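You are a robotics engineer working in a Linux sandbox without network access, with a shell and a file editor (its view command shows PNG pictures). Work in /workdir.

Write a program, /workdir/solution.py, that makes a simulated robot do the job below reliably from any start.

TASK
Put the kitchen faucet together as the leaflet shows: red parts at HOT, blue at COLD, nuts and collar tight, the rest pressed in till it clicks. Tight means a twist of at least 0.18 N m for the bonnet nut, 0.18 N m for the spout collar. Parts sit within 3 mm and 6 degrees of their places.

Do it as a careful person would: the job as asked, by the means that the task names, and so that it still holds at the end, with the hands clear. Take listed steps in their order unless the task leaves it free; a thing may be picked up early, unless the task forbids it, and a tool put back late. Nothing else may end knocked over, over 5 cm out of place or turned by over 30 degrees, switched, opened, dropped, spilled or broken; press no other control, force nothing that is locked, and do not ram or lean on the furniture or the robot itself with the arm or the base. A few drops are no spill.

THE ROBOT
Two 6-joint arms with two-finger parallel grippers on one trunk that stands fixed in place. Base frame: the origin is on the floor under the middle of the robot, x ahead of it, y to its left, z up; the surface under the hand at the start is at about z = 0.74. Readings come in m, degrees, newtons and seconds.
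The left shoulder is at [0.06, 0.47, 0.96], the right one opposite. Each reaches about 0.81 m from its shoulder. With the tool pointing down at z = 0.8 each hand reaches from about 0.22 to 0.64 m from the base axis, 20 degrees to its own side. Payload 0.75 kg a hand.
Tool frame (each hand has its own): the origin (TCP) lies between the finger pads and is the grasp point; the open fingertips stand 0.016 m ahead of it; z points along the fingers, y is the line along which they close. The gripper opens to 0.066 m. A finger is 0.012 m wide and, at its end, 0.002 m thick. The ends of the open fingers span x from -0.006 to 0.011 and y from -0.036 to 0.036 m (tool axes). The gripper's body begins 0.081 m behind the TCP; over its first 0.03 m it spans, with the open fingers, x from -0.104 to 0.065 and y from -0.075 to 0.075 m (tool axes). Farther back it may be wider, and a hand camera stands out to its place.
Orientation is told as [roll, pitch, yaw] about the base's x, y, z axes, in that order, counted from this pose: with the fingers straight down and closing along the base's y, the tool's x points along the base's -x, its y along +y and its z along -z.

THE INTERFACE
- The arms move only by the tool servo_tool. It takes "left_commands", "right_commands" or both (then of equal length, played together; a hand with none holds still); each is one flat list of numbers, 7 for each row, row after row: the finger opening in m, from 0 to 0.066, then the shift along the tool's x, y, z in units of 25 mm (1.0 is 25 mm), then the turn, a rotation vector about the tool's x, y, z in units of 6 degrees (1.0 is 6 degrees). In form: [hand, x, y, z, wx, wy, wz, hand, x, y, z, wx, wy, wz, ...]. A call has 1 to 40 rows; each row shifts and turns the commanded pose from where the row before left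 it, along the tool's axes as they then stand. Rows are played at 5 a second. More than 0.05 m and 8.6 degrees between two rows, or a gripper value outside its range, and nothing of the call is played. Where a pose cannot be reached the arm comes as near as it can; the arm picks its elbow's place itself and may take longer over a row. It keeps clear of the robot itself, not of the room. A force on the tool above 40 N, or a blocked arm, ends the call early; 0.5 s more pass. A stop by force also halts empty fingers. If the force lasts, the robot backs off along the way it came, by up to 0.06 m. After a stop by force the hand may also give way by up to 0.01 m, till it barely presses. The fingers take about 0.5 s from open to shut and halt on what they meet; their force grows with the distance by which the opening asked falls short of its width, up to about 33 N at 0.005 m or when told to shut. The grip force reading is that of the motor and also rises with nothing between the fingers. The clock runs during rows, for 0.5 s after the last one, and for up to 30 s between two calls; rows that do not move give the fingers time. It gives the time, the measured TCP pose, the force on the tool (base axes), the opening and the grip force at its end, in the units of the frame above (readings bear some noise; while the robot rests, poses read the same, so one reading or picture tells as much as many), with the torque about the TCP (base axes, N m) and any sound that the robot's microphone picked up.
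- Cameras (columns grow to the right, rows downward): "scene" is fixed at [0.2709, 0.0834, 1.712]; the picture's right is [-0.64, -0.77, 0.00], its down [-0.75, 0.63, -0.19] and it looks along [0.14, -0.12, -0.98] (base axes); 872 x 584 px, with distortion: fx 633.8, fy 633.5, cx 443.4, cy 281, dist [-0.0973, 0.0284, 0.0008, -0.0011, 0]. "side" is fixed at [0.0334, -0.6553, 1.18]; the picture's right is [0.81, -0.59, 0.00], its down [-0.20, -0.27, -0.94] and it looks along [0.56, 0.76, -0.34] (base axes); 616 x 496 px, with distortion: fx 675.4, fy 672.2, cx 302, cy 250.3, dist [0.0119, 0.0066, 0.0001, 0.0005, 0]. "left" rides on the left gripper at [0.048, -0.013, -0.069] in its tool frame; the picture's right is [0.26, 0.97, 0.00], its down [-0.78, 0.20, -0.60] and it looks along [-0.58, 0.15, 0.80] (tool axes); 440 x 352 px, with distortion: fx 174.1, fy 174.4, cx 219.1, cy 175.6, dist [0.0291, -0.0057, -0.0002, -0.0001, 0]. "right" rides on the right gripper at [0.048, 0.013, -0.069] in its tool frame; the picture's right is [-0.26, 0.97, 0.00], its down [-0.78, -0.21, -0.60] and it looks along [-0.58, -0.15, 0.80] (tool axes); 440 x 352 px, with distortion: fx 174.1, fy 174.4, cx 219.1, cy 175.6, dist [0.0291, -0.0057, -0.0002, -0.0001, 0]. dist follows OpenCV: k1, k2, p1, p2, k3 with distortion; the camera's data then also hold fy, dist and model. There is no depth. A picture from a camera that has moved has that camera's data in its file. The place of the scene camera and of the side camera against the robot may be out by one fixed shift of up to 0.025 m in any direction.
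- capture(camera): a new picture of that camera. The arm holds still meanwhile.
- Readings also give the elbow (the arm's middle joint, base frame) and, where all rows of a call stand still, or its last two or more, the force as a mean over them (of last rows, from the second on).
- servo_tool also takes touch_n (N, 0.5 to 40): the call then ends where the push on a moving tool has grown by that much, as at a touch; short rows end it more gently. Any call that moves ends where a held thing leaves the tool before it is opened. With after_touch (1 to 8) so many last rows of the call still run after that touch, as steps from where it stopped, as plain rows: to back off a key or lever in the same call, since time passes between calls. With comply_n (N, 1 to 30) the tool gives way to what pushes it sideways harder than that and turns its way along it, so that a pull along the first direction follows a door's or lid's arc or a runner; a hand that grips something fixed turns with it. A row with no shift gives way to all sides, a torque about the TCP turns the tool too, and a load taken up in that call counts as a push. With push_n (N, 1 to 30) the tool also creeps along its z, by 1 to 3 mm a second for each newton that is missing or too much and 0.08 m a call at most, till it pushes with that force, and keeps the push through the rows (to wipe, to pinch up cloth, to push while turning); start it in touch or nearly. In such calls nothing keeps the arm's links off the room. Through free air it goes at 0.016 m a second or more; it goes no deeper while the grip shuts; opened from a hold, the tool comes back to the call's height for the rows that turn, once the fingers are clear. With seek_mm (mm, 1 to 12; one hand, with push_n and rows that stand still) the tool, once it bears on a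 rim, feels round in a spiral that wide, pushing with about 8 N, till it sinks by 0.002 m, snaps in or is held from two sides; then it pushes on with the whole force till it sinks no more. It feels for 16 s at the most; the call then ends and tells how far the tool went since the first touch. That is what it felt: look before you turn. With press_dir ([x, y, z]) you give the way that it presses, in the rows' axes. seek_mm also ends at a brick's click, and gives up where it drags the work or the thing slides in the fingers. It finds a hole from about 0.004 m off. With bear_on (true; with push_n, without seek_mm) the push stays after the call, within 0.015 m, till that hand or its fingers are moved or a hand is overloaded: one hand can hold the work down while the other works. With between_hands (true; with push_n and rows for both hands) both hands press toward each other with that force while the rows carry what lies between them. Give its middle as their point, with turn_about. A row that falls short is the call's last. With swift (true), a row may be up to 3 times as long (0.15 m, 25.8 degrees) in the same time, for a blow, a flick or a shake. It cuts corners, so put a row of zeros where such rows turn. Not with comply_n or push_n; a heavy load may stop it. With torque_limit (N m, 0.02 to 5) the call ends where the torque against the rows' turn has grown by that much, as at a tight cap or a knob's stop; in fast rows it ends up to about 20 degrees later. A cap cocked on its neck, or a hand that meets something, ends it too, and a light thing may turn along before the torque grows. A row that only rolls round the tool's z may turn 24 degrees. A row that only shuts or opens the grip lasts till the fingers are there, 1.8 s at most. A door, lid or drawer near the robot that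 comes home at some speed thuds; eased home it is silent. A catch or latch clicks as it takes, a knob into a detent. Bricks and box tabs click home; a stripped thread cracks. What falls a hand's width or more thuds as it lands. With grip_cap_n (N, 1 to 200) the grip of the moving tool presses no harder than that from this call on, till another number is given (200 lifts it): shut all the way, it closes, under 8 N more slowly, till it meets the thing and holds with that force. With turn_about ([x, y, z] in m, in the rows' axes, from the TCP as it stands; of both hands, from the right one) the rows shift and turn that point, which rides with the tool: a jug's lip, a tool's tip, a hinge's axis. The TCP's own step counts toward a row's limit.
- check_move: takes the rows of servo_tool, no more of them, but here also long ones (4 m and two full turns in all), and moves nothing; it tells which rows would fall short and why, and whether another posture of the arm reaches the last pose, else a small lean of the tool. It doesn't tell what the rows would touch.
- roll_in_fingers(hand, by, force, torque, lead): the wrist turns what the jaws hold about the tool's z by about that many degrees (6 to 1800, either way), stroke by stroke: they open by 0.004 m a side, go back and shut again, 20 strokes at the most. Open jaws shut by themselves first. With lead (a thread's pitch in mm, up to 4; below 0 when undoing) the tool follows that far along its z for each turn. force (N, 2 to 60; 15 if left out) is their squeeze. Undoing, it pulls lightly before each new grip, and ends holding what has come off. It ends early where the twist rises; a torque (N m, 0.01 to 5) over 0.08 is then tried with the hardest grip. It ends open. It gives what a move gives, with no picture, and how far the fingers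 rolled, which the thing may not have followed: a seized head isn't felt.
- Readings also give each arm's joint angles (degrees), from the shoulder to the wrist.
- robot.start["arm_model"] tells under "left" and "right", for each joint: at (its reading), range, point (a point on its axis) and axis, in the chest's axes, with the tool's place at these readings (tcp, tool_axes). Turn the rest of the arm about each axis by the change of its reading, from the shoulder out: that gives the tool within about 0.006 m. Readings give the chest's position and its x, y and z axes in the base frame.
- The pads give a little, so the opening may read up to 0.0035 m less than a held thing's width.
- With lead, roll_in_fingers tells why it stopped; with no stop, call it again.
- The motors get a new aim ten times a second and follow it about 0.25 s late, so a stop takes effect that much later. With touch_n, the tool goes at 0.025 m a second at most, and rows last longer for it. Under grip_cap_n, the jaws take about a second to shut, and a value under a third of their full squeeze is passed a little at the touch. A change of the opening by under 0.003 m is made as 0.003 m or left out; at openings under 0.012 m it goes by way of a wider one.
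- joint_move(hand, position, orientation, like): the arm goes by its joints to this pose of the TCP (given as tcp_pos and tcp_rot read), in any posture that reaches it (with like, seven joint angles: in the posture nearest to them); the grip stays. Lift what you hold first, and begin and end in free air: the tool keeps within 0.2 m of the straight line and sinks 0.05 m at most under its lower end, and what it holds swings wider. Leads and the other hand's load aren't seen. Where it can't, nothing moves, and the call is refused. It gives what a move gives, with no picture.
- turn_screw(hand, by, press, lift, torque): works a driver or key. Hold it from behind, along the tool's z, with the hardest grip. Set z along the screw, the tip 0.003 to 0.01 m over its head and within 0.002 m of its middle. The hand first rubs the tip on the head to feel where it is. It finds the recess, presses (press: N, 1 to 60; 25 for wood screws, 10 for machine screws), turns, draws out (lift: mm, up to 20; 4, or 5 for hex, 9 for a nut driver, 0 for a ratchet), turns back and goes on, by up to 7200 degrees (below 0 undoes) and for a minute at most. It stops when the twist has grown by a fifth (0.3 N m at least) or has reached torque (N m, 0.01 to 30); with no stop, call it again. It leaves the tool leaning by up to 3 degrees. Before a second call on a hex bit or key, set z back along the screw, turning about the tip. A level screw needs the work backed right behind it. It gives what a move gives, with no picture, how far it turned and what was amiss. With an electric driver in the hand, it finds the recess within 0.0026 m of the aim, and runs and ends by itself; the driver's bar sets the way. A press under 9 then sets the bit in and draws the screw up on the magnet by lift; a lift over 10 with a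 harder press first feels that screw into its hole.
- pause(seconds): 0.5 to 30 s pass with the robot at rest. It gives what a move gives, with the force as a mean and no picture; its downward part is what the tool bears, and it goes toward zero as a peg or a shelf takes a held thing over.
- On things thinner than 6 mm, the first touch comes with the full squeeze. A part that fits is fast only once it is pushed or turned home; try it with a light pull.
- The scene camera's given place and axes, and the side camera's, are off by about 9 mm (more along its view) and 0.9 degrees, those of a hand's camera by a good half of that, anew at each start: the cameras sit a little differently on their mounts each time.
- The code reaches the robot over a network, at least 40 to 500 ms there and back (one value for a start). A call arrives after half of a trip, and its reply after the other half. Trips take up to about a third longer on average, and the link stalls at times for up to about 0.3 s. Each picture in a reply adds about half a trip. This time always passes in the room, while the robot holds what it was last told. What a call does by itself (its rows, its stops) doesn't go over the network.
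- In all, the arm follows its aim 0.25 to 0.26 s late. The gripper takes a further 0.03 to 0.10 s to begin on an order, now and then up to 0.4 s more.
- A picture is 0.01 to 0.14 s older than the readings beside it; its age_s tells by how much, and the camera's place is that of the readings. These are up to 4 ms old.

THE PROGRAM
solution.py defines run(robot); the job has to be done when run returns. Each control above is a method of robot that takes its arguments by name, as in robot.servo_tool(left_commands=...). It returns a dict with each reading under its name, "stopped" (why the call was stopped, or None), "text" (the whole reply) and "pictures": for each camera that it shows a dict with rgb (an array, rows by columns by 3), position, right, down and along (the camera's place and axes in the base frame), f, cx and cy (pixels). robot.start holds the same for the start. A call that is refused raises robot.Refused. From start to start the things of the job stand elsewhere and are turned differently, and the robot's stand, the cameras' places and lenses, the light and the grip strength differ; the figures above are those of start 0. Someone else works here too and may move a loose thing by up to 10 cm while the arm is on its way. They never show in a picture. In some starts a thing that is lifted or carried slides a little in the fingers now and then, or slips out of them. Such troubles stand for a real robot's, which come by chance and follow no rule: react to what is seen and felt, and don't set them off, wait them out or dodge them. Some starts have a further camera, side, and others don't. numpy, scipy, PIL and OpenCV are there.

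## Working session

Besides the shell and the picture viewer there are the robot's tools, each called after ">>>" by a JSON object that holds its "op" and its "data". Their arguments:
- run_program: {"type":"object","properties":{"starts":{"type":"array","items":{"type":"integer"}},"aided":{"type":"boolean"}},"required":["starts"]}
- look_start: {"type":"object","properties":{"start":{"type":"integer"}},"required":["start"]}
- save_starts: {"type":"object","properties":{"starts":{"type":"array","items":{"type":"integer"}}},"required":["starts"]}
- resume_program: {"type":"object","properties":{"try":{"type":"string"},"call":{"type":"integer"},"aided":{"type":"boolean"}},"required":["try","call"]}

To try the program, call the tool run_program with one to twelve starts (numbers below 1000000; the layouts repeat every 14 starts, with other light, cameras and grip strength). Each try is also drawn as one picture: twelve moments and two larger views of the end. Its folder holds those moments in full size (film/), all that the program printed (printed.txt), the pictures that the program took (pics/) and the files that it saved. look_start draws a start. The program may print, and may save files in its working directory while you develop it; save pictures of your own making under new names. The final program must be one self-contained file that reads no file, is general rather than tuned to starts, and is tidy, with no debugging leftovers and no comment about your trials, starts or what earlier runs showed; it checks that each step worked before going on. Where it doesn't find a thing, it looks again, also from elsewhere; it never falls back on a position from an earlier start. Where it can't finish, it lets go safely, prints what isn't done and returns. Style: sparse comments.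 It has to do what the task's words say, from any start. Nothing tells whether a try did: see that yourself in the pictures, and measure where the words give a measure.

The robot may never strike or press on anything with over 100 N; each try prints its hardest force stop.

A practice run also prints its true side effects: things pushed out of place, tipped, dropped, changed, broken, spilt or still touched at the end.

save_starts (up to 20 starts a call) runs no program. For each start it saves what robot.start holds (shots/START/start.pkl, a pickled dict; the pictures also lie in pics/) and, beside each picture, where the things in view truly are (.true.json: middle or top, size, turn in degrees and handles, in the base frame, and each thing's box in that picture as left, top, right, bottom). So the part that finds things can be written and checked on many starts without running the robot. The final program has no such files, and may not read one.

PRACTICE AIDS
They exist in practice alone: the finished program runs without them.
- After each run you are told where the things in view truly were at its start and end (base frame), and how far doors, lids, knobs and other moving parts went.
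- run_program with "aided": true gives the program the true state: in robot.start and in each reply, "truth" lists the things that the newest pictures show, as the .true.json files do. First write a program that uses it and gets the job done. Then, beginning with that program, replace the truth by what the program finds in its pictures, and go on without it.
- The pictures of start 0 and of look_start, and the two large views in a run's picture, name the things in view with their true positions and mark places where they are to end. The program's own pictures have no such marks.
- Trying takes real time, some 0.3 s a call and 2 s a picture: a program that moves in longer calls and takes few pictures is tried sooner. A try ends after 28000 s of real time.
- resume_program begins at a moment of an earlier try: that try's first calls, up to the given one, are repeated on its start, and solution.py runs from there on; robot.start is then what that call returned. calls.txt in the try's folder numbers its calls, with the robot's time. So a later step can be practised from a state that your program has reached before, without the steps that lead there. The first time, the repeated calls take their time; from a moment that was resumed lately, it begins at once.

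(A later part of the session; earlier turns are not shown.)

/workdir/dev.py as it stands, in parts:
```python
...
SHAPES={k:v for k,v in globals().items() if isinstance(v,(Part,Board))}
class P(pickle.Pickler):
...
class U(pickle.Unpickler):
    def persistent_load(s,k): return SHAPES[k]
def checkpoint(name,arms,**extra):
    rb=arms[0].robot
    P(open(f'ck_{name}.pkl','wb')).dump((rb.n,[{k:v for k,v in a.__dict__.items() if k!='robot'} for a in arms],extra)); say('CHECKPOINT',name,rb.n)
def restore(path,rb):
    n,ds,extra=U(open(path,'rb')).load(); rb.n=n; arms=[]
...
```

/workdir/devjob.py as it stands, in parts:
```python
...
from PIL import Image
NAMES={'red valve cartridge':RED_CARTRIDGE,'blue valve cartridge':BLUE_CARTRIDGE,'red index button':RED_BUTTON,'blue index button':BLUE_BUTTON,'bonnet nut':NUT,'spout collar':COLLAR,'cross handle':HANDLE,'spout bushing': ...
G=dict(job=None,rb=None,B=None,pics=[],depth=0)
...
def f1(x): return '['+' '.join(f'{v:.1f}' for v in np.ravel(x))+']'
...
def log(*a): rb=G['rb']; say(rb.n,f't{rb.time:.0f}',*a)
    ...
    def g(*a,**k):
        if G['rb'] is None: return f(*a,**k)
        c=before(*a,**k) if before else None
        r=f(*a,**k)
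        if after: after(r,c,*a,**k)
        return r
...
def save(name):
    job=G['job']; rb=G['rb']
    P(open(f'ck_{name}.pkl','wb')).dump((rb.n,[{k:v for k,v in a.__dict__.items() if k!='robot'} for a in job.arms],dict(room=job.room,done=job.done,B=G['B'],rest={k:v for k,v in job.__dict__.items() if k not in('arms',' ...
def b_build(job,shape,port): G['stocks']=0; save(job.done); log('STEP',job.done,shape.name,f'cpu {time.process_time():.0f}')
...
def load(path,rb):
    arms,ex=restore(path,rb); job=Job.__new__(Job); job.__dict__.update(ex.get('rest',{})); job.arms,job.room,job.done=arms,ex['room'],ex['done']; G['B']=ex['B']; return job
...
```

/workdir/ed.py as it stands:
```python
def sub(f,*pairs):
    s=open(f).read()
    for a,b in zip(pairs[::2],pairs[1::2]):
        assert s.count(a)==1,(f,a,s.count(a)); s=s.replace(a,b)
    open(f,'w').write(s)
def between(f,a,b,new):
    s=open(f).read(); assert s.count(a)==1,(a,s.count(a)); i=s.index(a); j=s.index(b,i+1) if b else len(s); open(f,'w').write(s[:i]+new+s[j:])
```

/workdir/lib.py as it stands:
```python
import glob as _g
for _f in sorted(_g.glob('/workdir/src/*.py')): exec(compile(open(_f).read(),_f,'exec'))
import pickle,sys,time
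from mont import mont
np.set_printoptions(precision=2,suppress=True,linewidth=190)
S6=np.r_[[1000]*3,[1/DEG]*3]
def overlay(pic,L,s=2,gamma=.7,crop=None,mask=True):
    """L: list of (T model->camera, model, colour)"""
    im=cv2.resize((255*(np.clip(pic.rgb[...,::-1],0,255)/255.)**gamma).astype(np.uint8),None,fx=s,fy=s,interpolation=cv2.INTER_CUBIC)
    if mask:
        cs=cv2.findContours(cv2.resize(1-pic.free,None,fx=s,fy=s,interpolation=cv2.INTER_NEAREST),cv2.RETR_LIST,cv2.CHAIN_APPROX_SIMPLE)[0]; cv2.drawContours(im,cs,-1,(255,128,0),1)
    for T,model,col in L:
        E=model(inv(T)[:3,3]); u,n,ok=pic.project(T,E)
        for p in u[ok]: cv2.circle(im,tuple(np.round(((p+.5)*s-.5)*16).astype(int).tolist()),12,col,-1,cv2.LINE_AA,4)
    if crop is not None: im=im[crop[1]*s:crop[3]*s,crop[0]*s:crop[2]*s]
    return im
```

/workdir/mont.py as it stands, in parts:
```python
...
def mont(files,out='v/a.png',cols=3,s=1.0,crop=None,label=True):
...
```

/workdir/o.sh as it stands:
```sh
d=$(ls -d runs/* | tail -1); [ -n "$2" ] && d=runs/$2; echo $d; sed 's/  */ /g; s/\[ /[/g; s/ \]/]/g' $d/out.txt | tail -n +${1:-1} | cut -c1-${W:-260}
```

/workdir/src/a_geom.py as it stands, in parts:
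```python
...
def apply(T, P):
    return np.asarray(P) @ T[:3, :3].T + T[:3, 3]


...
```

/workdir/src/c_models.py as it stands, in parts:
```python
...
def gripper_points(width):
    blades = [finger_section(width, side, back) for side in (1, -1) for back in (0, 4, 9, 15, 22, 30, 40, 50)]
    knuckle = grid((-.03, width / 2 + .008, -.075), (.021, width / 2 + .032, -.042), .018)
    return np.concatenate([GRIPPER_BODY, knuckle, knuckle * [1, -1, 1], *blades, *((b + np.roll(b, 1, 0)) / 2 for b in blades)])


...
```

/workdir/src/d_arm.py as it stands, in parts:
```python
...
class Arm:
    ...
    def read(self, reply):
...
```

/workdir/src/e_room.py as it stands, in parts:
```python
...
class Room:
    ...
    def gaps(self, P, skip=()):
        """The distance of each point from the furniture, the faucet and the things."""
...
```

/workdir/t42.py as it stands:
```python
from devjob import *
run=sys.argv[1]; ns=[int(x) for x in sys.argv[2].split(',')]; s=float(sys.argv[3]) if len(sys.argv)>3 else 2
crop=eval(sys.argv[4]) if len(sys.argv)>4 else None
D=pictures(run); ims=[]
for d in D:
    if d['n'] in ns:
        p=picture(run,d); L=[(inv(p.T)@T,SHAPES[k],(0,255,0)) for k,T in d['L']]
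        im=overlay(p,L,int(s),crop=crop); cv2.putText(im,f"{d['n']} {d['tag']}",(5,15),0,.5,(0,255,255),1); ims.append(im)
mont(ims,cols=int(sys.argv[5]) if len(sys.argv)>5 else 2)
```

```bash
cd /workdir && W=200 sh o.sh 1 027_start47 | grep -B6 -A4 "TROUBLE" | cut -c1-180; echo; W=200 sh o.sh 1 027_start44 | sed -n '/STEP 3/,/strokes/p' | cut -c1-170 | head -50
```

```text
153 t312 push 12 r F[6.8 4.1 13.5] Mz 0.19 w 14.5 foot[-0.2 -0.0 -24.9] tilt[-0.0 -0.0] 
154 t313 push 16 r F[-0.1 0.1 14.2] Mz 0.01 w 14.5 foot[-0.4 0.0 -24.8] tilt[0.1 -0.1] 
155 t315 push 0 r F[0.2 0.0 3.1] Mz 0.10 w 14.5 foot[-0.3 0.0 -25.0] tilt[0.0 0.2] 
158 t319 CHECK blue cartridge reg[-0.0 0.2 -0.1] rise 0.0 q 0.65 yaw -45.1 | true-est [0.5 -0.5 0.0] yaw -41 tilt 0
158 t319 STEP 3 spout collar cpu 72
158 t319 pick right spout collar [-179.1 58.6 740.5] az 60 lean 35 strain 0.8
159 t325 TROUBLE Trouble stopped in row 8 (right hand): the arm was blocked (hand on something outside); the commanded pose is now the measured one
161 t329 pick right spout collar [-179.1 58.6 740.5] az 60 lean 35 strain 0.8
163 t335 locate reg[0.2 -0.6 0.3] q 0.85 s 73 alt [2.0 2.6] d [-0.9 1.1 0.0] | true-est [1.3 -1.1 -0.4] yaw 1 tilt 0
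165 t337 locate reg- q 0.76 s 66 alt [] d [-0.1 0.2 0.0] | true-est [1.5 -1.3 -0.4] yaw 1 tilt 0
169 t342 locate reg- q 0.67 s 58 alt [] d [0.2 0.2 -0.0] | true-est [1.3 -1.5 -0.6] yaw 1 tilt 0
--
394 t754 stroke 14 12 8 12 10 16 l F[-10.5 5.2 0.3] Mz 0.16 w 34.7
403 t772 stroke 11 13 11 15 14 11 l F[-12.9 7.6 2.1] Mz 0.11 w 36.8
412 t790 stroke 14 11 10 10 10 13 l F[-12.2 6.3 -0.3] Mz 0.13 w 37.3
421 t808 stroke 15 13 13 9 13 14 l F[-13.1 8.3 1.5] Mz 0.14 w 34.5
430 t825 stroke 14 12 12 12 11 15 l F[-12.1 6.4 0.4] Mz 0.15 w 36.8
440 t844 stroke 14 11 10 10 10 18 l F[-13.1 7.7 1.0] Mz 0.18 w 37.3
445 t856 TROUBLE Trouble stopped in row 4 (left hand): the force on the tool passed its limit at 40 N (the readings are from after the stop); the commanded pose is now the measured
447 t860 stroke 50 32 l F[19.3 -14.8 -11.4] Mz 0.32 w 35.2
447 t860 strokes left 20.0 [21. -99.]
458 t882 stroke 58 33 20 42 41 3 l F[-15.5 13.0 1.6] Mz 0.03 w 27.4
464 t894 stroke 63 l F[9.0 -11.1 0.8] Mz 0.63 w 35.2

171 t319 STEP 3 spout collar cpu 74
171 t319 pick right spout collar [-190.4 37.8 740.4] az 60 lean 35 strain 0.8
173 t326 locate reg[0.3 -0.1 0.1] q 0.83 s 72 alt [1.4 2.7 1.9] d [-0.8 0.4 0.0] | true-est [0.9 -0.4 -0.4] yaw -15 tilt 0
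175 t328 locate reg- q 0.80 s 69 alt [] d [-0.4 0.1 -0.0] | true-est [1.3 -0.5 -0.4] yaw -15 tilt 0
177 t331 locate reg- q 0.70 s 60 alt [] d [-0.4 -0.3 -0.0] | true-est [1.7 -0.2 -0.4] yaw -15 tilt 0
178 t332 grip r F[-2.1 -4.2 2.1] Mz -0.05 w 37.4 33.0 
181 t336 inspect reg- q 0.69 s 47 d [-0.6 0.1 0.3 -0.0 -0.0 0.0] w 37.4 foot[-193.5 39.6 -56.6] tilt[0.0 0.0] | true-est [1.2 -0.8 -0.4] yaw -9 tilt 0
183 t341 inspect reg[-0.0 0.4 -0.3] q 0.68 s 47 d [0.3 -0.1 -0.3 -0.1 0.1 0.0] w 37.4 foot[-4.1 -1.7 24.0] tilt[0.1 0.2] | true-est [1.8 0.6 -0.0] yaw -24 tilt 0
186 t344 inspect reg[0.1 0.1 0.0] q 0.64 s 44 d [0.1 0.0 -0.1 0.1 -0.1 -0.0] w 37.4 foot[-0.1 0.4 12.7] tilt[0.1 -0.1] | true-est [1.8 0.5 -0.7] yaw -24 tilt 0
187 t346 push 0 r F[1.5 -0.4 2.7] Mz 0.05 w 37.4 foot[1.7 -1.4 4.4] tilt[-0.3 0.3] 
188 t348 push 0 r F[-1.6 -2.3 6.5] Mz 0.07 w 37.4 foot[2.5 -0.1 0.6] tilt[-0.7 -0.2] 
189 t349 push 4 r F[1.2 0.5 9.6] Mz 0.02 w 37.4 foot[2.7 0.0 0.8] tilt[-0.8 -0.2] 
190 t351 push 0 r F[2.6 2.4 4.7] Mz 0.00 w 37.4 foot[0.0 -0.0 -1.1] tilt[0.2 0.1] 
191 t352 push 0 r F[7.3 7.6 -2.3] Mz -0.09 w 37.4 foot[0.0 -0.0 -1.2] tilt[0.1 0.1] 
192 t354 push 0 r F[1.1 1.6 -5.7] Mz 0.06 w 37.4 foot[0.3 -0.4 12.1] tilt[0.0 0.2] 
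193 t354 inspect reg[0.2 0.1 -0.2] q 0.60 s 41 d [-0.5 -0.0 0.4 0.1 0.4 -0.1] w 37.4 foot[0.5 0.0 12.3] tilt[0.2 0.5] | true-est [1.1 -0.1 -1.3] yaw -24 tilt 1
198 t359 inspect reg[0.1 -0.1 0.1] q 0.57 s 39 d [0.0 0.0 0.0 -0.0 0.0 -0.0] w 37.4 foot[0.0 -0.3 12.9] tilt[0.2 0.7] | true-est [0.6 0.3 -0.9] yaw -24 tilt 2
199 t361 push 0 r F[0.4 0.7 2.8] Mz 0.00 w 37.4 foot[-0.2 1.9 3.2] tilt[0.1 0.1] 
200 t363 push 0 r F[1.5 2.2 6.9] Mz 0.03 w 37.4 foot[2.2 3.7 0.3] tilt[-0.5 -0.8] 
201 t364 push 4 r F[1.3 3.2 10.1] Mz 0.00 w 37.4 foot[2.2 3.6 0.3] tilt[-0.6 -0.8] 
202 t366 push 0 r F[5.6 5.7 -3.9] Mz 0.05 w 37.4 foot[-0.3 0.5 -1.3] tilt[0.1 0.1] 
203 t367 push 0 r F[6.5 8.2 -2.3] Mz 0.00 w 37.4 foot[0.3 1.1 -1.0] tilt[0.1 -0.3] 
204 t369 push 0 r F[4.6 4.0 -4.3] Mz 0.03 w 37.4 foot[1.4 -0.5 12.9] tilt[-0.1 -0.0] 
205 t369 inspect reg[-0.2 0.0 -0.1] q 0.56 s 39 d [-0.2 -0.0 -1.3 0.1 -0.6 -0.0] w 37.4 foot[1.2 -1.0 14.1] tilt[-0.6 -0.4] | true-est [0.5 -0.0 -2.1] yaw -24 tilt 2
210 t374 inspect-SLID reg[-0.0 -0.2 0.1] q 0.64 s 46 d [-2.6 -0.1 4.9 -0.1 0.5 0.1] w 37.4 foot[2.8 1.1 9.0] tilt[-0.1 0.1] | true-est [-2.1 -3.1 0.0] yaw -24 tilt 2
216 t380 inspect reg[-0.1 0.3 0.1] q 0.63 s 46 d [0.2 -0.0 -0.2 0.1 0.1 -0.0] w 37.4 foot[-1.0 -1.7 11.8] tilt[0.3 0.2] | true-est [-2.3 -3.3 0.2] yaw -24 tilt 2
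217 t382 push 0 r F[1.0 0.5 4.3] Mz 0.07 w 37.4 foot[1.2 -1.2 8.5] tilt[-0.3 -0.2] 
218 t383 push 3 r F[0.0 -0.4 5.3] Mz -0.07 w 37.4 foot[1.0 -1.5 8.6] tilt[-0.2 -0.1] 
219 t384 push 6 r F[0.4 -0.2 9.1] Mz 0.08 w 37.4 foot[0.3 -2.1 8.5] tilt[-0.1 0.1] 
220 t386 push 0 r F[-3.0 -2.9 1.8] Mz 0.00 w 37.4 foot[0.2 -1.7 8.3] tilt[0.1 -0.1] 
221 t387 push 0 r F[0.3 0.2 -5.3] Mz 0.05 w 37.4 foot[0.3 -2.2 12.3] tilt[0.1 -0.1] 
222 t387 inspect reg[0.0 -0.3 0.0] q 0.60 s 44 d [-0.3 -0.0 0.1 -0.0 0.2 0.0] w 37.4 foot[0.4 -2.0 12.2] tilt[0.3 0.1] | true-est [-2.7 -3.0 0.8] yaw -24 tilt 0
227 t392 inspect reg[0.1 -0.2 0.1] q 0.60 s 43 d [0.1 0.0 -0.1 0.0 -0.0 -0.0] w 37.4 foot[1.2 1.3 12.5] tilt[0.3 -0.3] | true-est [-2.6 -3.3 0.5] yaw -24 tilt 1
232 t397 inspect reg[-0.1 -0.3 -0.3] q 0.58 s 42 d [0.0 0.0 -0.0 -0.0 -0.0 0.0] w 37.4 foot[0.6 2.2 13.5] tilt[-0.0 -0.7] | true-est [-1.9 -3.3 0.5] yaw -24 tilt 1
237 t402 inspect reg[0.1 0.4 0.1] q 0.58 s 43 d [0.0 -0.0 -0.0 0.0 -0.0 -0.0] w 37.4 foot[0.7 0.8 12.3] tilt[-0.0 -0.1] | true-est [-2.0 -2.9 0.7] yaw -24 tilt 0
242 t407 inspect reg[-0.0 -0.0 0.1] q 0.60 s 44 d [-0.0 -0.0 0.1 0.0 0.1 0.0] w 37.4 foot[1.9 0.3 11.4] tilt[0.3 0.1] | true-est [-2.2 -2.4 0.6] yaw -24 tilt 0
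243 t409 push 0 r F[1.7 1.7 1.9] Mz -0.03 w 37.4 foot[0.8 0.2 5.2] tilt[-0.3 -0.1] 
244 t411 push 0 r F[-8.2 -8.2 3.0] Mz 0.07 w 37.4 foot[1.7 2.0 -1.2] tilt[-0.3 -0.5] 
245 t412 push 4 r F[6.3 7.6 7.9] Mz 0.02 w 37.4 foot[2.0 1.9 -1.4] tilt[-0.5 -0.6] 
246 t414 push 0 r F[-3.3 -2.3 -0.1] Mz -0.08 w 37.4 foot[1.6 0.9 -1.3] tilt[-0.4 -0.1] 
247 t415 push 0 r F[-2.8 -3.3 0.8] Mz 0.01 w 37.4 foot[1.6 0.9 -1.3] tilt[-0.4 -0.1] 
248 t417 push 0 r F[-0.9 0.1 -5.3] Mz -0.06 w 37.4 foot[0.4 -0.2 14.6] tilt[-0.0 0.0] 
249 t417 inspect reg[-0.2 0.4 -0.2] q 0.57 s 41 d [0.1 0.0 -0.3 -0.0 -0.4 0.0] w 37.4 foot[0.3 -0.5 15.2] tilt[-0.3 -0.3] | true-est [-2.6 -2.5 0.8] yaw -23 tilt 1
254 t422 inspect reg[0.0 -0.2 0.1] q 0.59 s 43 d [0.0 -0.0 -0.1 -0.0 0.0 0.0] w 37.4 foot[-1.0 1.3 12.5] tilt[-0.3 -0.2] | true-est [-2.3 -2.3 0.5] yaw -23 tilt 1
255 t424 push 0 r F[2.1 0.3 2.6] Mz 0.08 w 37.4 foot[-0.3 1.1 5.8] tilt[-0.2 -0.1] 
256 t425 push 3 r F[5.7 4.3 3.4] Mz -0.01 w 37.4 foot[-0.3 0.5 4.8] tilt[-0.3 -0.1] 
257 t427 push 0 r F[-1.4 -2.7 4.7] Mz 0.02 w 37.4 foot[0.2 1.7 -0.7] tilt[-0.4 -0.5] 
258 t428 push 4 r F[0.7 -0.1 7.5] Mz -0.03 w 37.4 foot[0.3 1.6 -0.7] tilt[-0.6 -0.3] 
259 t430 push 0 r F[2.8 2.4 2.8] Mz 0.07 w 37.4 foot[-0.3 1.4 -0.7] tilt[-0.2 -0.3] 
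260 t431 push 0 r F[-0.5 -1.0 -2.1] Mz 0.05 w 37.4 foot[-0.4 1.4 -0.7] tilt[-0.1 -0.3] 
```

```bash
cd /workdir && cat > t46.py <<'E'
from devjob import *
class R: pass
run,ck=sys.argv[1],sys.argv[2]; ns=[int(x) for x in sys.argv[3].split(',')]
job=load(f'runs/{run}/ck_{ck}.pkl',R()); L=pickle.load(open(f'runs/{run}/log.pkl','rb'))
for n,name,k,r in L:
    if n in ns and 'left_joint angles' in r:
        print(n,name,str(r.get('stopped'))[:70],{a:b for a,b in r.items() if a not in('text','truth','stopped') and not a.startswith(('left','right','chest'))})
        for a in job.arms:
            a.read(r); T=a.tool; P=apply(T,gripper_points(a.width)); g=job.room.gaps(P); i=g.argmin()
            print('  ',a.side,f1(T[:3,3]*1000),'q',f1(np.degrees(a.q)),'F',f1(a.force),'gap',f1(g[i]*1000),'pt',f1(gripper_points(a.width)[i]*1000),'at',f1(P[i]*1000),'elbow',r[a.side+'_elbow'])
E
python t46.py 027_start47 3 157,159,160,161; python t46.py 027_start42 7 692,694,695,698,701,704,707; grep -n "^15[89] \|^160 " runs/027_start47/calls.txt; ls runs/027_start42/film
```

```text
158:158 319.7 s capture
159:159 324.6 s servo_tool
160:160 326.2 s servo_tool
00_0s.png
01_44s.png
02_86s.png
03_170s.png
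04_234s.png
05_325s.png
06_450s.png
07_622s.png
08_852s.png
09_999s.png
10_1169s.png
11_1281s.pngTraceback (most recent call last):
  File "/workdir/t46.py", line 4, in <module>
    job=load(f'runs/{run}/ck_{ck}.pkl',R()); L=pickle.load(open(f'runs/{run}/log.pkl','rb'))
  File "/workdir/devjob.py", line 97, in load
    arms,ex=restore(path,rb); job=Job.__new__(Job); job.__dict__.update(ex.get('rest',{})); job.arms,job.room,job.done=arms,ex['room'],ex['done']; G['B']=ex['B']; return job
            ~~~~~~~^^^^^^^^^
  File "/workdir/dev.py", line 30, in restore
    n,ds,extra=U(open(path,'rb')).load(); rb.n=n; arms=[]
               ~~~~~~~~~~~~~~~~~~~~~~~^^
AttributeError: Can't get attribute 'Robot' on <module '__main__' from '/workdir/t46.py'>
Traceback (most recent call last):
  File "/workdir/t46.py", line 4, in <module>
    job=load(f'runs/{run}/ck_{ck}.pkl',R()); L=pickle.load(open(f'runs/{run}/log.pkl','rb'))
  File "/workdir/devjob.py", line 97, in load
    arms,ex=restore(path,rb); job=Job.__new__(Job); job.__dict__.update(ex.get('rest',{})); job.arms,job.room,job.done=arms,ex['room'],ex['done']; G['B']=ex['B']; return job
            ~~~~~~~^^^^^^^^^
  File "/workdir/dev.py", line 30, in restore
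    n,ds,extra=U(open(path,'rb')).load(); rb.n=n; arms=[]
               ~~~~~~~~~~~~~~~~~~~~~~~^^
AttributeError: Can't get attribute 'Robot' on <module '__main__' from '/workdir/t46.py'>
```

```bash
cd /workdir && python - <<'E'
from ed import *
sub('dev.py',"    def persistent_load(s,k): return SHAPES[k]\n","""    def persistent_load(s,k): return SHAPES[k]
    def find_class(s,m,n):
        if n in('Proxy','Robot') or m=='__main__': return type('Stub',(),{})
        return super().find_class(m,n)
""")
sub('devjob.py',"if k not in('arms','room','done')","if k not in('arms','room','done','arm')","job.__dict__.update(ex.get('rest',{}));","job.__dict__.update(ex.get('rest',{})); job.arm=None;")
E
python t46.py 027_start47 3 157,159,160,161 2>&1 | tail -20; python t46.py 027_start42 7 692,694,695,698,701,704,707 2>&1 | tail -30
```

```text
157 servo_tool None {'time': 319.3}
   left [-251.0 302.5 1019.8] q [38.6 -18.9 117.5 3.8 80.6 43.4] F [1.0 -0.6 0.1] gap [168.0] pt [-116.0 26.0 -96.0] at [-135.1 329.3 1115.8] elbow [0.028, 0.4952, 1.263]
   right [-5.8 -109.2 887.1] q [34.9 36.6 70.8 12.5 56.8 -27.7] F [9.9 8.0 -2.5] gap [-4.6] pt [66.0 -27.0 -92.0] at [-29.3 -203.5 951.2] elbow [0.2461, -0.3402, 1.1649]
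159 servo_tool stopped in row 8 (right hand): the arm was blocked (hand on something  {'time': 324.6, 'stops so far': 1, 'stopped in row 8 (right hand)': 'the arm was blocked (hand on something outside); the commanded pose is now the measured one'}
   left [-251.1 302.5 1019.7] q [38.6 -18.9 117.5 3.8 80.6 43.4] F [1.0 -1.4 -0.2] gap [168.0] pt [-116.0 26.0 -137.0] at [-135.2 329.2 1156.7] elbow [0.0281, 0.4959, 1.263]
   right [-26.3 -88.7 878.0] q [40.9 30.1 88.2 0.1 31.2 -3.5] F [-4.2 -3.3 -0.2] gap [-0.4] pt [3.4 -28.3 15.8] at [-0.8 -104.7 865.6] elbow [0.2129, -0.3382, 1.1891]
160 servo_tool None {'time': 326.2, 'stops so far': 1}
   left [-250.7 302.1 1019.6] q [38.6 -18.9 117.5 3.8 80.5 43.4] F [2.3 -1.1 1.3] gap [167.9] pt [-116.0 26.0 -96.0] at [-135.0 329.0 1115.8] elbow [0.0281, 0.4959, 1.263]
   right [-26.4 -89.8 877.9] q [40.9 30.1 88.2 0.1 31.6 -3.4] F [-4.4 -4.7 -0.4] gap [3.4] pt [-1.5 -32.8 15.8] at [5.0 -105.6 868.4] elbow [0.2129, -0.3382, 1.1891]
161 servo_tool None {'time': 328.6, 'stops so far': 1}
   left [-250.8 302.1 1019.5] q [38.7 -18.9 117.5 3.8 80.5 43.4] F [2.4 -0.7 1.6] gap [168.0] pt [-116.0 26.0 -96.0] at [-135.1 329.0 1115.6] elbow [0.0281, 0.4959, 1.263]
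   right [-26.1 -89.1 909.9] q [40.8 27.6 85.7 0.8 36.8 -4.2] F [0.4 -0.1 -4.3] gap [21.7] pt [26.0 -76.0 -80.0] at [-17.7 -184.6 970.4] elbow [0.2049, -0.3449, 1.1981]
692 servo_tool None {'time': 1195.9}
   left [-208.0 75.6 1084.5] q [64.6 12.4 70.4 -12.7 83.9 41.2] F [-0.2 1.2 -0.3] gap [293.7] pt [-1.5 34.6 15.8] at [-190.6 106.0 1069.6] elbow [0.1129, 0.3591, 1.2401]
   right [2.6 -27.2 930.7] q [34.8 45.2 56.7 40.8 59.0 -76.2] F [13.5 9.1 -1.8] gap [13.7] pt [-1.5 22.5 15.8] at [-19.8 -14.9 920.5] elbow [0.2689, -0.325, 1.129]
694 servo_tool None {'time': 1204.3}
   left [-208.0 75.5 1084.4] q [64.6 12.4 70.4 -12.7 83.9 41.1] F [-0.8 0.6 -0.5] gap [293.6] pt [-1.5 34.6 15.8] at [-190.6 105.9 1069.5] elbow [0.1129, 0.3591, 1.2401]
   right [-249.7 -296.5 1020.9] q [41.7 -16.1 114.5 -3.5 82.6 38.5] F [6.3 2.7 2.8] gap [304.5] pt [-1.5 24.2 15.8] at [-248.3 -272.1 1005.4] elbow [0.0409, -0.4869, 1.2649]
695 servo_tool stopped in row 16 (left hand): the force on the tool passed its limit  {'time': 1211.8, 'stops so far': '1, the hardest at 63 N', 'stopped in row 16 (left hand)': 'the force on the tool passed its limit at 63 N (the readings are from after the stop); the commanded pose is now the measured one'}
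   left [-97.0 3.1 913.3] q [54.0 32.5 74.1 -1.5 46.8 -2.8] F [-8.5 11.8 1.8] gap [-2.8] pt [-30.0 -6.9 -80.0] at [-105.6 4.3 998.5] elbow [0.184, 0.2989, 1.181]
   right [-250.6 -296.8 1020.8] q [41.8 -16.2 114.6 -3.5 82.7 38.5] F [1.6 0.4 1.0] gap [305.1] pt [-1.5 24.2 15.8] at [-249.3 -272.4 1005.2] elbow [0.04, -0.488, 1.265]
698 servo_tool stopped in row 11 (left hand): the force on the tool passed its limit  {'time': 1224.2, 'stops so far': '2, the hardest at 63 N', 'stopped in row 11 (left hand)': 'the force on the tool passed its limit at 55 N (the readings are from after the stop); the commanded pose is now the measured one'}
   left [-96.4 2.7 913.0] q [54.2 32.3 74.6 -2.4 45.8 -2.6] F [-7.3 9.8 2.8] gap [-2.5] pt [-30.0 -6.9 -80.0] at [-106.5 4.0 998.1] elbow [0.183, 0.2991, 1.1822]
   right [-250.8 -296.8 1020.4] q [41.8 -16.2 114.7 -3.6 82.6 38.6] F [1.1 0.1 0.4] gap [304.9] pt [-1.5 24.2 15.8] at [-249.5 -272.4 1004.9] elbow [0.04, -0.488, 1.265]
701 servo_tool stopped in row 9 (left hand): the force on the tool passed its limit a {'time': 1236.2, 'stops so far': '3, the hardest at 63 N', 'stopped in row 9 (left hand)': 'the force on the tool passed its limit at 42 N (the readings are from after the stop); the commanded pose is now the measured one'}
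   left [-100.6 7.1 943.8] q [54.0 30.9 70.2 -1.5 54.1 -2.9] F [0.1 -0.2 -4.5] gap [-0.2] pt [2.7 -22.0 6.8] at [-118.4 -5.9 936.6] elbow [0.1809, 0.304, 1.187]
   right [-250.9 -296.8 1020.4] q [41.8 -16.2 114.7 -3.6 82.6 38.6] F [0.9 -0.4 0.1] gap [304.9] pt [-1.5 24.2 15.8] at [-249.5 -272.4 1004.8] elbow [0.04, -0.488, 1.265]
704 servo_tool stopped in row 9 (left hand): the force on the tool passed its limit a {'time': 1248.1, 'stops so far': '4, the hardest at 63 N', 'stopped in row 9 (left hand)': 'the force on the tool passed its limit at 61 N (the readings are from after the stop); the commanded pose is now the measured one'}
   left [-94.6 2.9 912.9] q [54.0 32.0 75.5 -2.3 44.3 -2.7] F [-3.9 5.1 2.0] gap [-2.7] pt [-30.0 -6.9 -80.0] at [-105.4 5.4 997.9] elbow [0.1829, 0.3001, 1.1829]
   right [-250.9 -296.8 1020.4] q [41.8 -16.2 114.7 -3.6 82.6 38.6] F [0.5 0.7 0.7] gap [304.9] pt [-1.5 24.2 15.8] at [-249.5 -272.4 1004.8] elbow [0.04, -0.488, 1.265]
707 servo_tool stopped in row 11 (left hand): the force on the tool passed its limit  {'time': 1260.5, 'stops so far': '5, the hardest at 63 N', 'stopped in row 11 (left hand)': 'the force on the tool passed its limit at 51 N (the readings are from after the stop); the commanded pose is now the measured one'}
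   left [-99.0 5.6 912.8] q [54.1 32.6 73.7 -1.7 48.3 -2.7] F [-6.9 7.9 1.7] gap [-1.8] pt [-30.0 -6.9 -80.0] at [-106.6 5.3 998.2] elbow [0.1842, 0.298, 1.181]
   right [-251.0 -296.7 1020.3] q [41.9 -16.2 114.8 -3.6 82.6 38.6] F [-0.6 -0.6 -0.2] gap [304.9] pt [-1.5 24.2 15.8] at [-249.6 -272.3 1004.8] elbow [0.04, -0.488, 1.265]
```

```bash
cd /workdir && for r in 43 44 45 46 47 48 50; do W=200 sh o.sh 1 027_start$r | sed -n '/STEP 7/,/STEP 9/p' | grep -A1 -E "grip|pick|snap|CHECK" | grep -E "pick|inspect|snap|CHECK" | sed -E 's/^[0-9]+ t[0-9]+ //; s/reg(\[[^]]*\]|-) //; s/foot\[[^]]*\] //; s/cross handle //' | cut -c1-150; done
```

```text
pick left [-169.3 -67.4 740.5] az -27 lean 20 strain 0.7
inspect-SLID q 0.58 s 60 d [-1.0 0.1 0.9 0.2 -7.5 0.8] w 27.9 tilt[-6.5 2.6] yaw 21.8 | true-est [-4.3 1.9 -1.6] yaw 21 tilt 4
push 20 l F[13.9 -12.0 25.6] Mz -0.23 w 27.4 tilt[-0.6 0.2] yaw -0.1 snap
CHECK rise 0.8 q 0.65 yaw 1.9 | true-est [0.3 -0.6 0.3] yaw -1 tilt 0
pick right [-177.7 -157.4 740.3] az 44 lean 20 strain 0.3
inspect q 0.55 s 57 d [-0.9 0.1 -0.0 0.3 0.0 0.5] w 27.0 tilt[0.0 0.4] yaw 88.9 | true-est [1.5 -0.0 -0.8] yaw 0 tilt 1
push 20 r F[8.4 6.5 18.9] Mz 0.04 w 26.8 tilt[0.4 0.2] yaw 90.1 snap
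CHECK rise 0.8 q 0.54 yaw 92.8 | true-est [0.6 -0.4 0.3] yaw 0 tilt 0
pick left [-124.7 -84.1 740.4] az -71 lean 42 strain 2.2
pick right [-124.8 -91.7 740.4] az 22 lean 20 strain 0.6
pick right [-126.1 -83.7 740.4] az 23 lean 20 strain 0.6
inspect-SLID q 0.63 s 61 d [-3.6 0.1 4.0 0.1 -12.4 0.5] w 25.2 tilt[-11.1 -4.4] yaw 65.4 | true-est [-5.6 -2.6 -3.3] yaw -23 tilt 9
pick left [-167.2 5.0 740.0] az 45 lean 10 strain 1.5
inspect-SLID q 0.64 s 67 d [-3.9 -0.1 0.9 0.1 -6.0 0.7] w 26.2 tilt[-3.7 -4.6] yaw 93.1 | true-est [-2.0 -3.6 -0.3] yaw 3 tilt 4
push 16 l F[7.1 -6.0 16.9] Mz -0.02 w 26.2 tilt[-0.0 0.0] yaw 0.0 snap
CHECK rise 0.2 q 0.69 yaw 2.8 | true-est [0.6 0.4 0.3] yaw 270 tilt 0
pick right [-166.2 -203.9 740.2] az 78 lean 20 strain 1.1
inspect q 0.61 s 59 d [0.7 0.2 -0.7 0.5 -0.1 1.0] w 25.4 tilt[0.3 0.3] yaw 34.8 | true-est [1.2 1.7 -2.2] yaw 36 tilt 3
push 24 r F[14.7 12.0 28.9] Mz -0.03 w 21.2 tilt[-0.0 0.1] yaw 0.1 snap
CHECK rise 0.0 q 0.67 yaw -2.5 | true-est [0.8 -0.4 0.3] yaw 0 tilt 0
pick left [-206.0 -79.1 740.5] az -100 lean 20 strain 0.6
inspect-SLID q 0.55 s 55 d [0.1 -0.2 -1.7 0.1 -1.7 0.6] w 27.0 tilt[-0.1 1.8] yaw 37.0 | true-est [-0.1 0.2 -2.7] yaw 39 tilt 3
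push 24 l F[0.1 -0.2 20.8] Mz 0.04 w 26.7 tilt[0.5 -0.2] yaw 90.2 snap
CHECK rise 0.6 q 0.66 yaw 90.6 | true-est [0.1 -0.2 0.3] yaw 93 tilt 0
pick right [-195.0 -225.0 740.2] az 75 lean 20 strain 1.3
inspect-SLID q 0.63 s 65 d [-1.3 -0.2 2.1 0.4 -8.5 1.6] w 25.5 tilt[-1.8 -7.8] yaw 30.1 | true-est [-0.1 -2.2 -4.3] yaw 32 tilt 8
push 20 r F[3.1 2.9 19.8] Mz 0.02 w 25.3 tilt[0.2 0.0] yaw -0.3 snap
CHECK rise 0.8 q 0.63 yaw -2.8 | true-est [0.4 0.0 0.3] yaw 0 tilt 0
pick right [-125.4 -53.3 740.4] az 23 lean 10 strain 3.1
inspect-SLID q 0.62 s 64 d [-1.8 -0.0 1.3 -0.1 -6.1 -0.7] w 26.0 tilt[-5.6 -2.2] yaw 67.0 | true-est [-3.5 -1.9 -0.9] yaw -22 tilt 3
pick left [-179.7 -6.9 740.0] az -45 lean 20 strain 0.3
inspect q 0.59 s 59 d [-1.8 -0.2 -1.2 -0.0 -0.3 0.2] w 25.6 tilt[0.1 -0.7] yaw 87.4 | true-est [1.7 -2.0 -3.1] yaw -3 tilt 3
push 24 l F[-3.6 4.2 22.5] Mz -0.12 w 24.8 tilt[0.1 0.0] yaw 90.0 snap
CHECK rise 0.9 q 0.64 yaw 89.5 | true-est [0.3 0.3 0.3] yaw 2 tilt 0
pick right [-190.5 -234.2 740.2] az 78 lean 20 strain 1.6
inspect-SLID q 0.62 s 67 d [-4.2 -0.1 2.5 0.1 -9.1 0.8] w 25.6 tilt[-0.8 -8.7] yaw 36.1 | true-est [-0.9 -5.3 -2.8] yaw 37 tilt 6
push 16 r F[5.9 4.6 16.5] Mz 0.07 w 24.8 tilt[0.2 0.2] yaw 0.1 snap
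CHECK rise 1.0 q 0.56 yaw 0.1 | true-est [0.4 -0.5 0.3] yaw -1 tilt 0
pick left [-96.4 44.8 740.2] az 34 lean 28 strain 9.8
inspect-SLID q 0.63 s 65 d [-0.5 -0.1 -0.2 0.2 -10.3 0.5] w 25.5 tilt[-6.9 -7.1] yaw 82.0 | true-est [-2.6 -2.9 -7.4] yaw -7 tilt 11
push 8 l F[1.9 -1.3 12.1] Mz 0.06 w 25.3 tilt[0.3 -0.2] yaw 0.3 snap
CHECK rise 1.0 q 0.61 yaw -0.8 | true-est [0.2 0.3 0.3] yaw -87 tilt 0
pick right [-151.4 -63.2 740.3] az 119 lean 20 strain 1.3
inspect q 0.61 s 62 d [-0.2 0.1 -0.9 0.4 -0.0 1.3] w 27.1 tilt[0.1 0.1] yaw 74.0 | true-est [0.6 0.8 -1.5] yaw -13 tilt 1
push 32 r F[3.0 3.0 25.6] Mz 0.12 w 26.9 tilt[0.1 0.3] yaw 0.1 snap
CHECK rise 0.7 q 0.67 yaw -1.7 | true-est [0.5 -0.5 0.3] yaw -89 tilt 0
pick left [-138.4 -64.6 740.2] az -48 lean 20 strain 0.6
inspect-SLID q 0.54 s 57 d [-2.7 0.1 2.7 0.1 -16.8 -0.0] w 25.1 tilt[-10.1 12.3] yaw -5.0 | true-est [-4.2 5.1 -7.9] yaw -6 tilt 13
pick left [-164.9 6.0 740.0] az -135 lean 35 strain 3.3
inspect-SLID q 0.57 s 56 d [0.1 -0.2 -0.6 -0.4 -5.5 -0.4] w 29.0 tilt[3.9 3.7] yaw 1.0 | true-est [1.3 0.4 -3.6] yaw 2 tilt 5
push 12 l F[0.8 -0.7 14.1] Mz 0.03 w 25.1 tilt[0.3 -0.2] yaw 90.1 snap
CHECK rise 0.5 q 0.65 yaw 90.0 | true-est [0.3 0.6 0.3] yaw 93 tilt 0
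pick right [-170.9 -179.7 740.0] az 10 lean 20 strain 1.2
inspect-SLID q 0.55 s 59 d [-0.0 -0.0 0.0 -0.0 -4.8 -0.6] w 27.4 tilt[-4.1 -0.3] yaw 54.7 | true-est [-0.8 -0.7 -1.6] yaw 54 tilt 3
push 20 r F[11.5 8.5 21.1] Mz 0.14 w 27.1 tilt[-0.2 0.0] yaw 90.1 snap
CHECK rise 0.8 q 0.52 yaw 91.1 | true-est [0.6 -0.2 0.3] yaw 90 tilt 0
pick left [-93.5 13.1 740.0] az -29 lean 20 strain 5.3
inspect-SLID q 0.60 s 59 d [0.2 -0.1 -1.8 0.3 -2.4 0.9] w 27.2 tilt[-0.0 -2.0] yaw 13.9 | true-est [0.7 -1.8 -2.4] yaw 16 tilt 2
push 16 l F[6.5 -4.2 15.6] Mz -0.17 w 27.2 tilt[0.3 -0.3] yaw 0.1 snap
CHECK rise 1.1 q 0.62 yaw -0.9 | true-est [0.3 -0.9 0.3] yaw 3 tilt 0
pick right [-202.2 -61.2 740.3] az 70 lean 20 strain 0.3
inspect q 0.56 s 56 d [-0.9 0.1 -1.0 0.4 0.1 1.4] w 27.2 tilt[0.2 0.2] yaw 20.5 | true-est [0.7 1.4 -2.0] yaw 22 tilt 1
push 20 r F[8.4 6.5 20.2] Mz 0.10 w 26.8 tilt[0.3 0.2] yaw 0.0 snap
CHECK rise 0.7 q 0.52 yaw -1.9 | true-est [0.2 -0.7 0.3] yaw 0 tilt 0
```

```bash
cd /workdir && W=200 sh o.sh 1 027_start45 | sed -n '/STEP 6/,/STEP 7/p' | sed -E 's/ t[0-9]+ / /; s/reg(\[[^]]*\]|-) //' | cut -c1-170
```

```text
713 STEP 6 spout cpu 96
713 pick right spout [41.0 -186.6 741.8] az 98 lean 45 strain 3.1
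715 locate q 0.65 s 79 alt [5.7 4.1 3.2] d [-0.4 0.3 -0.4] | true-est [-1.1 -0.3 0.3] yaw 8 tilt 1
717 locate q 0.76 s 74 alt [] d [-0.5 -1.3 -2.3] | true-est [-0.8 1.1 0.4] yaw 8 tilt 1
720 locate q 0.65 s 56 alt [] d [-0.4 0.1 -1.8] | true-est [-0.4 1.0 0.4] yaw 8 tilt 1
723 grip r F[7.1 1.5 -0.6] Mz 0.07 w 17.0 32.8 
727 inspect q 0.60 s 63 d [1.0 -0.1 0.8 -0.1 -0.0 -0.3] w 17.0 foot[35.6 -89.6 -41.3] tilt[-0.7 0.8] yaw 3.9 | true-est [0.9 2.6 2.3] yaw 8 tilt 1
731 inspect q 0.68 s 221 d [-1.1 -0.1 0.2 -0.2 -0.5 -0.5] w 17.0 foot[-3.6 -2.8 22.1] tilt[0.1 0.8] yaw 0.9 | true-est [2.2 3.1 1.9] yaw 5 tilt 1
736 inspect q 0.62 s 203 d [-0.3 -0.0 0.3 -0.1 0.2 0.0] w 17.0 foot[0.5 0.5 20.4] tilt[-0.1 -0.1] yaw -0.3 | true-est [2.2 -0.2 2.6] yaw 3 tilt 0
742 inspect q 0.65 s 211 d [-0.1 -0.0 0.1 0.2 -0.0 0.2] w 17.0 foot[0.8 0.8 21.8] tilt[-0.3 -0.2] yaw -0.5 | true-est [1.9 0.5 3.2] yaw 4 tilt 0
748 inspect q 0.65 s 213 d [-0.0 -0.1 0.2 -0.2 0.1 -0.2] w 17.0 foot[1.6 -0.6 21.5] tilt[-0.4 0.1] yaw -0.4 | true-est [1.1 -0.0 2.5] yaw 3 tilt 0
753 inspect q 0.65 s 212 d [-0.0 0.1 0.1 -0.1 0.1 0.0] w 17.0 foot[0.3 0.1 20.2] tilt[-0.4 0.1] yaw -0.1 | true-est [1.3 1.2 2.8] yaw 4 tilt 0
754 push 0 r F[-7.6 -4.9 0.6] Mz 0.06 w 17.0 foot[-1.7 -0.5 10.4] tilt[0.1 -0.0] yaw -0.2 
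755 push 0 r F[1.7 1.0 1.5] Mz 0.00 w 17.3 foot[-1.2 -1.3 -25.0] tilt[0.3 0.2] yaw -0.2 
757 inspect q 0.52 s 168 d [0.5 0.2 -0.2 0.3 -0.3 0.2] w 17.3 foot[-0.9 -1.3 -25.1] tilt[0.1 -0.1] yaw -0.6 | true-est [2.6 -0.4 3.1] yaw 3 tilt 1
763 inspect q 0.51 s 166 d [-0.0 -0.0 -0.0 0.0 0.1 0.1] w 17.3 foot[-0.0 -0.9 -24.0] tilt[-0.1 -0.2] yaw -0.5 | true-est [1.7 0.2 3.0] yaw 3 tilt 1
769 inspect q 0.47 s 152 d [-0.2 0.0 -0.0 0.1 -0.0 0.2] w 17.3 foot[0.1 -0.3 -23.1] tilt[-0.2 -0.2] yaw -0.8 | true-est [1.6 -0.3 2.1] yaw 3 tilt 1
770 push 4 r F[-0.1 -1.5 4.7] Mz 0.01 w 17.3 foot[-1.3 -1.6 -28.1] tilt[0.2 0.2] yaw -0.4 
771 push 8 r F[6.5 3.1 13.4] Mz -0.01 w 17.3 foot[-0.9 -0.4 -28.2] tilt[0.2 -0.1] yaw -0.2 
772 push 12 r F[3.4 0.6 15.2] Mz 0.00 w 17.3 foot[-1.0 -0.5 -28.3] tilt[0.3 -0.1] yaw -0.1 
773 push 16 r F[4.4 2.0 19.2] Mz -0.10 w 17.3 foot[-1.2 -0.5 -28.4] tilt[0.4 -0.1] yaw -0.2 
774 push 20 r F[1.0 0.1 21.7] Mz -0.21 w 17.3 foot[-1.5 -0.5 -28.6] tilt[0.5 -0.2] yaw -0.3 
775 push 24 r F[11.8 7.5 25.8] Mz 0.02 w 17.3 foot[-1.6 -0.6 -28.7] tilt[0.5 -0.2] yaw -0.2 
776 push 28 r F[5.2 4.6 26.5] Mz -0.17 w 17.3 foot[-1.0 -0.3 -29.7] tilt[0.4 -0.2] yaw -0.3 snap
777 push 0 r F[4.0 0.8 4.4] Mz 0.15 w 17.3 foot[-0.6 0.3 -29.4] tilt[0.3 -0.2] yaw -0.4 
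780 CHECK spout rise -1.4 q 0.70 yaw -1.4 | true-est [1.6 0.4 0.0] yaw 4 tilt 0
780 STEP 7 cross handle cpu 107
```

```bash
cd /workdir && rm -f v/*.png; python t42.py 027_start45 753,769 4 "(110,60,340,300)" 2; cp v/a.png v/b.png; python t42.py 027_start45 715,720,752,780 2; python -c "
from mont import *
mont(['v/b.png','v/a.png'],cols=1,s=.8,label=False)"
```

```text
(no output)
```

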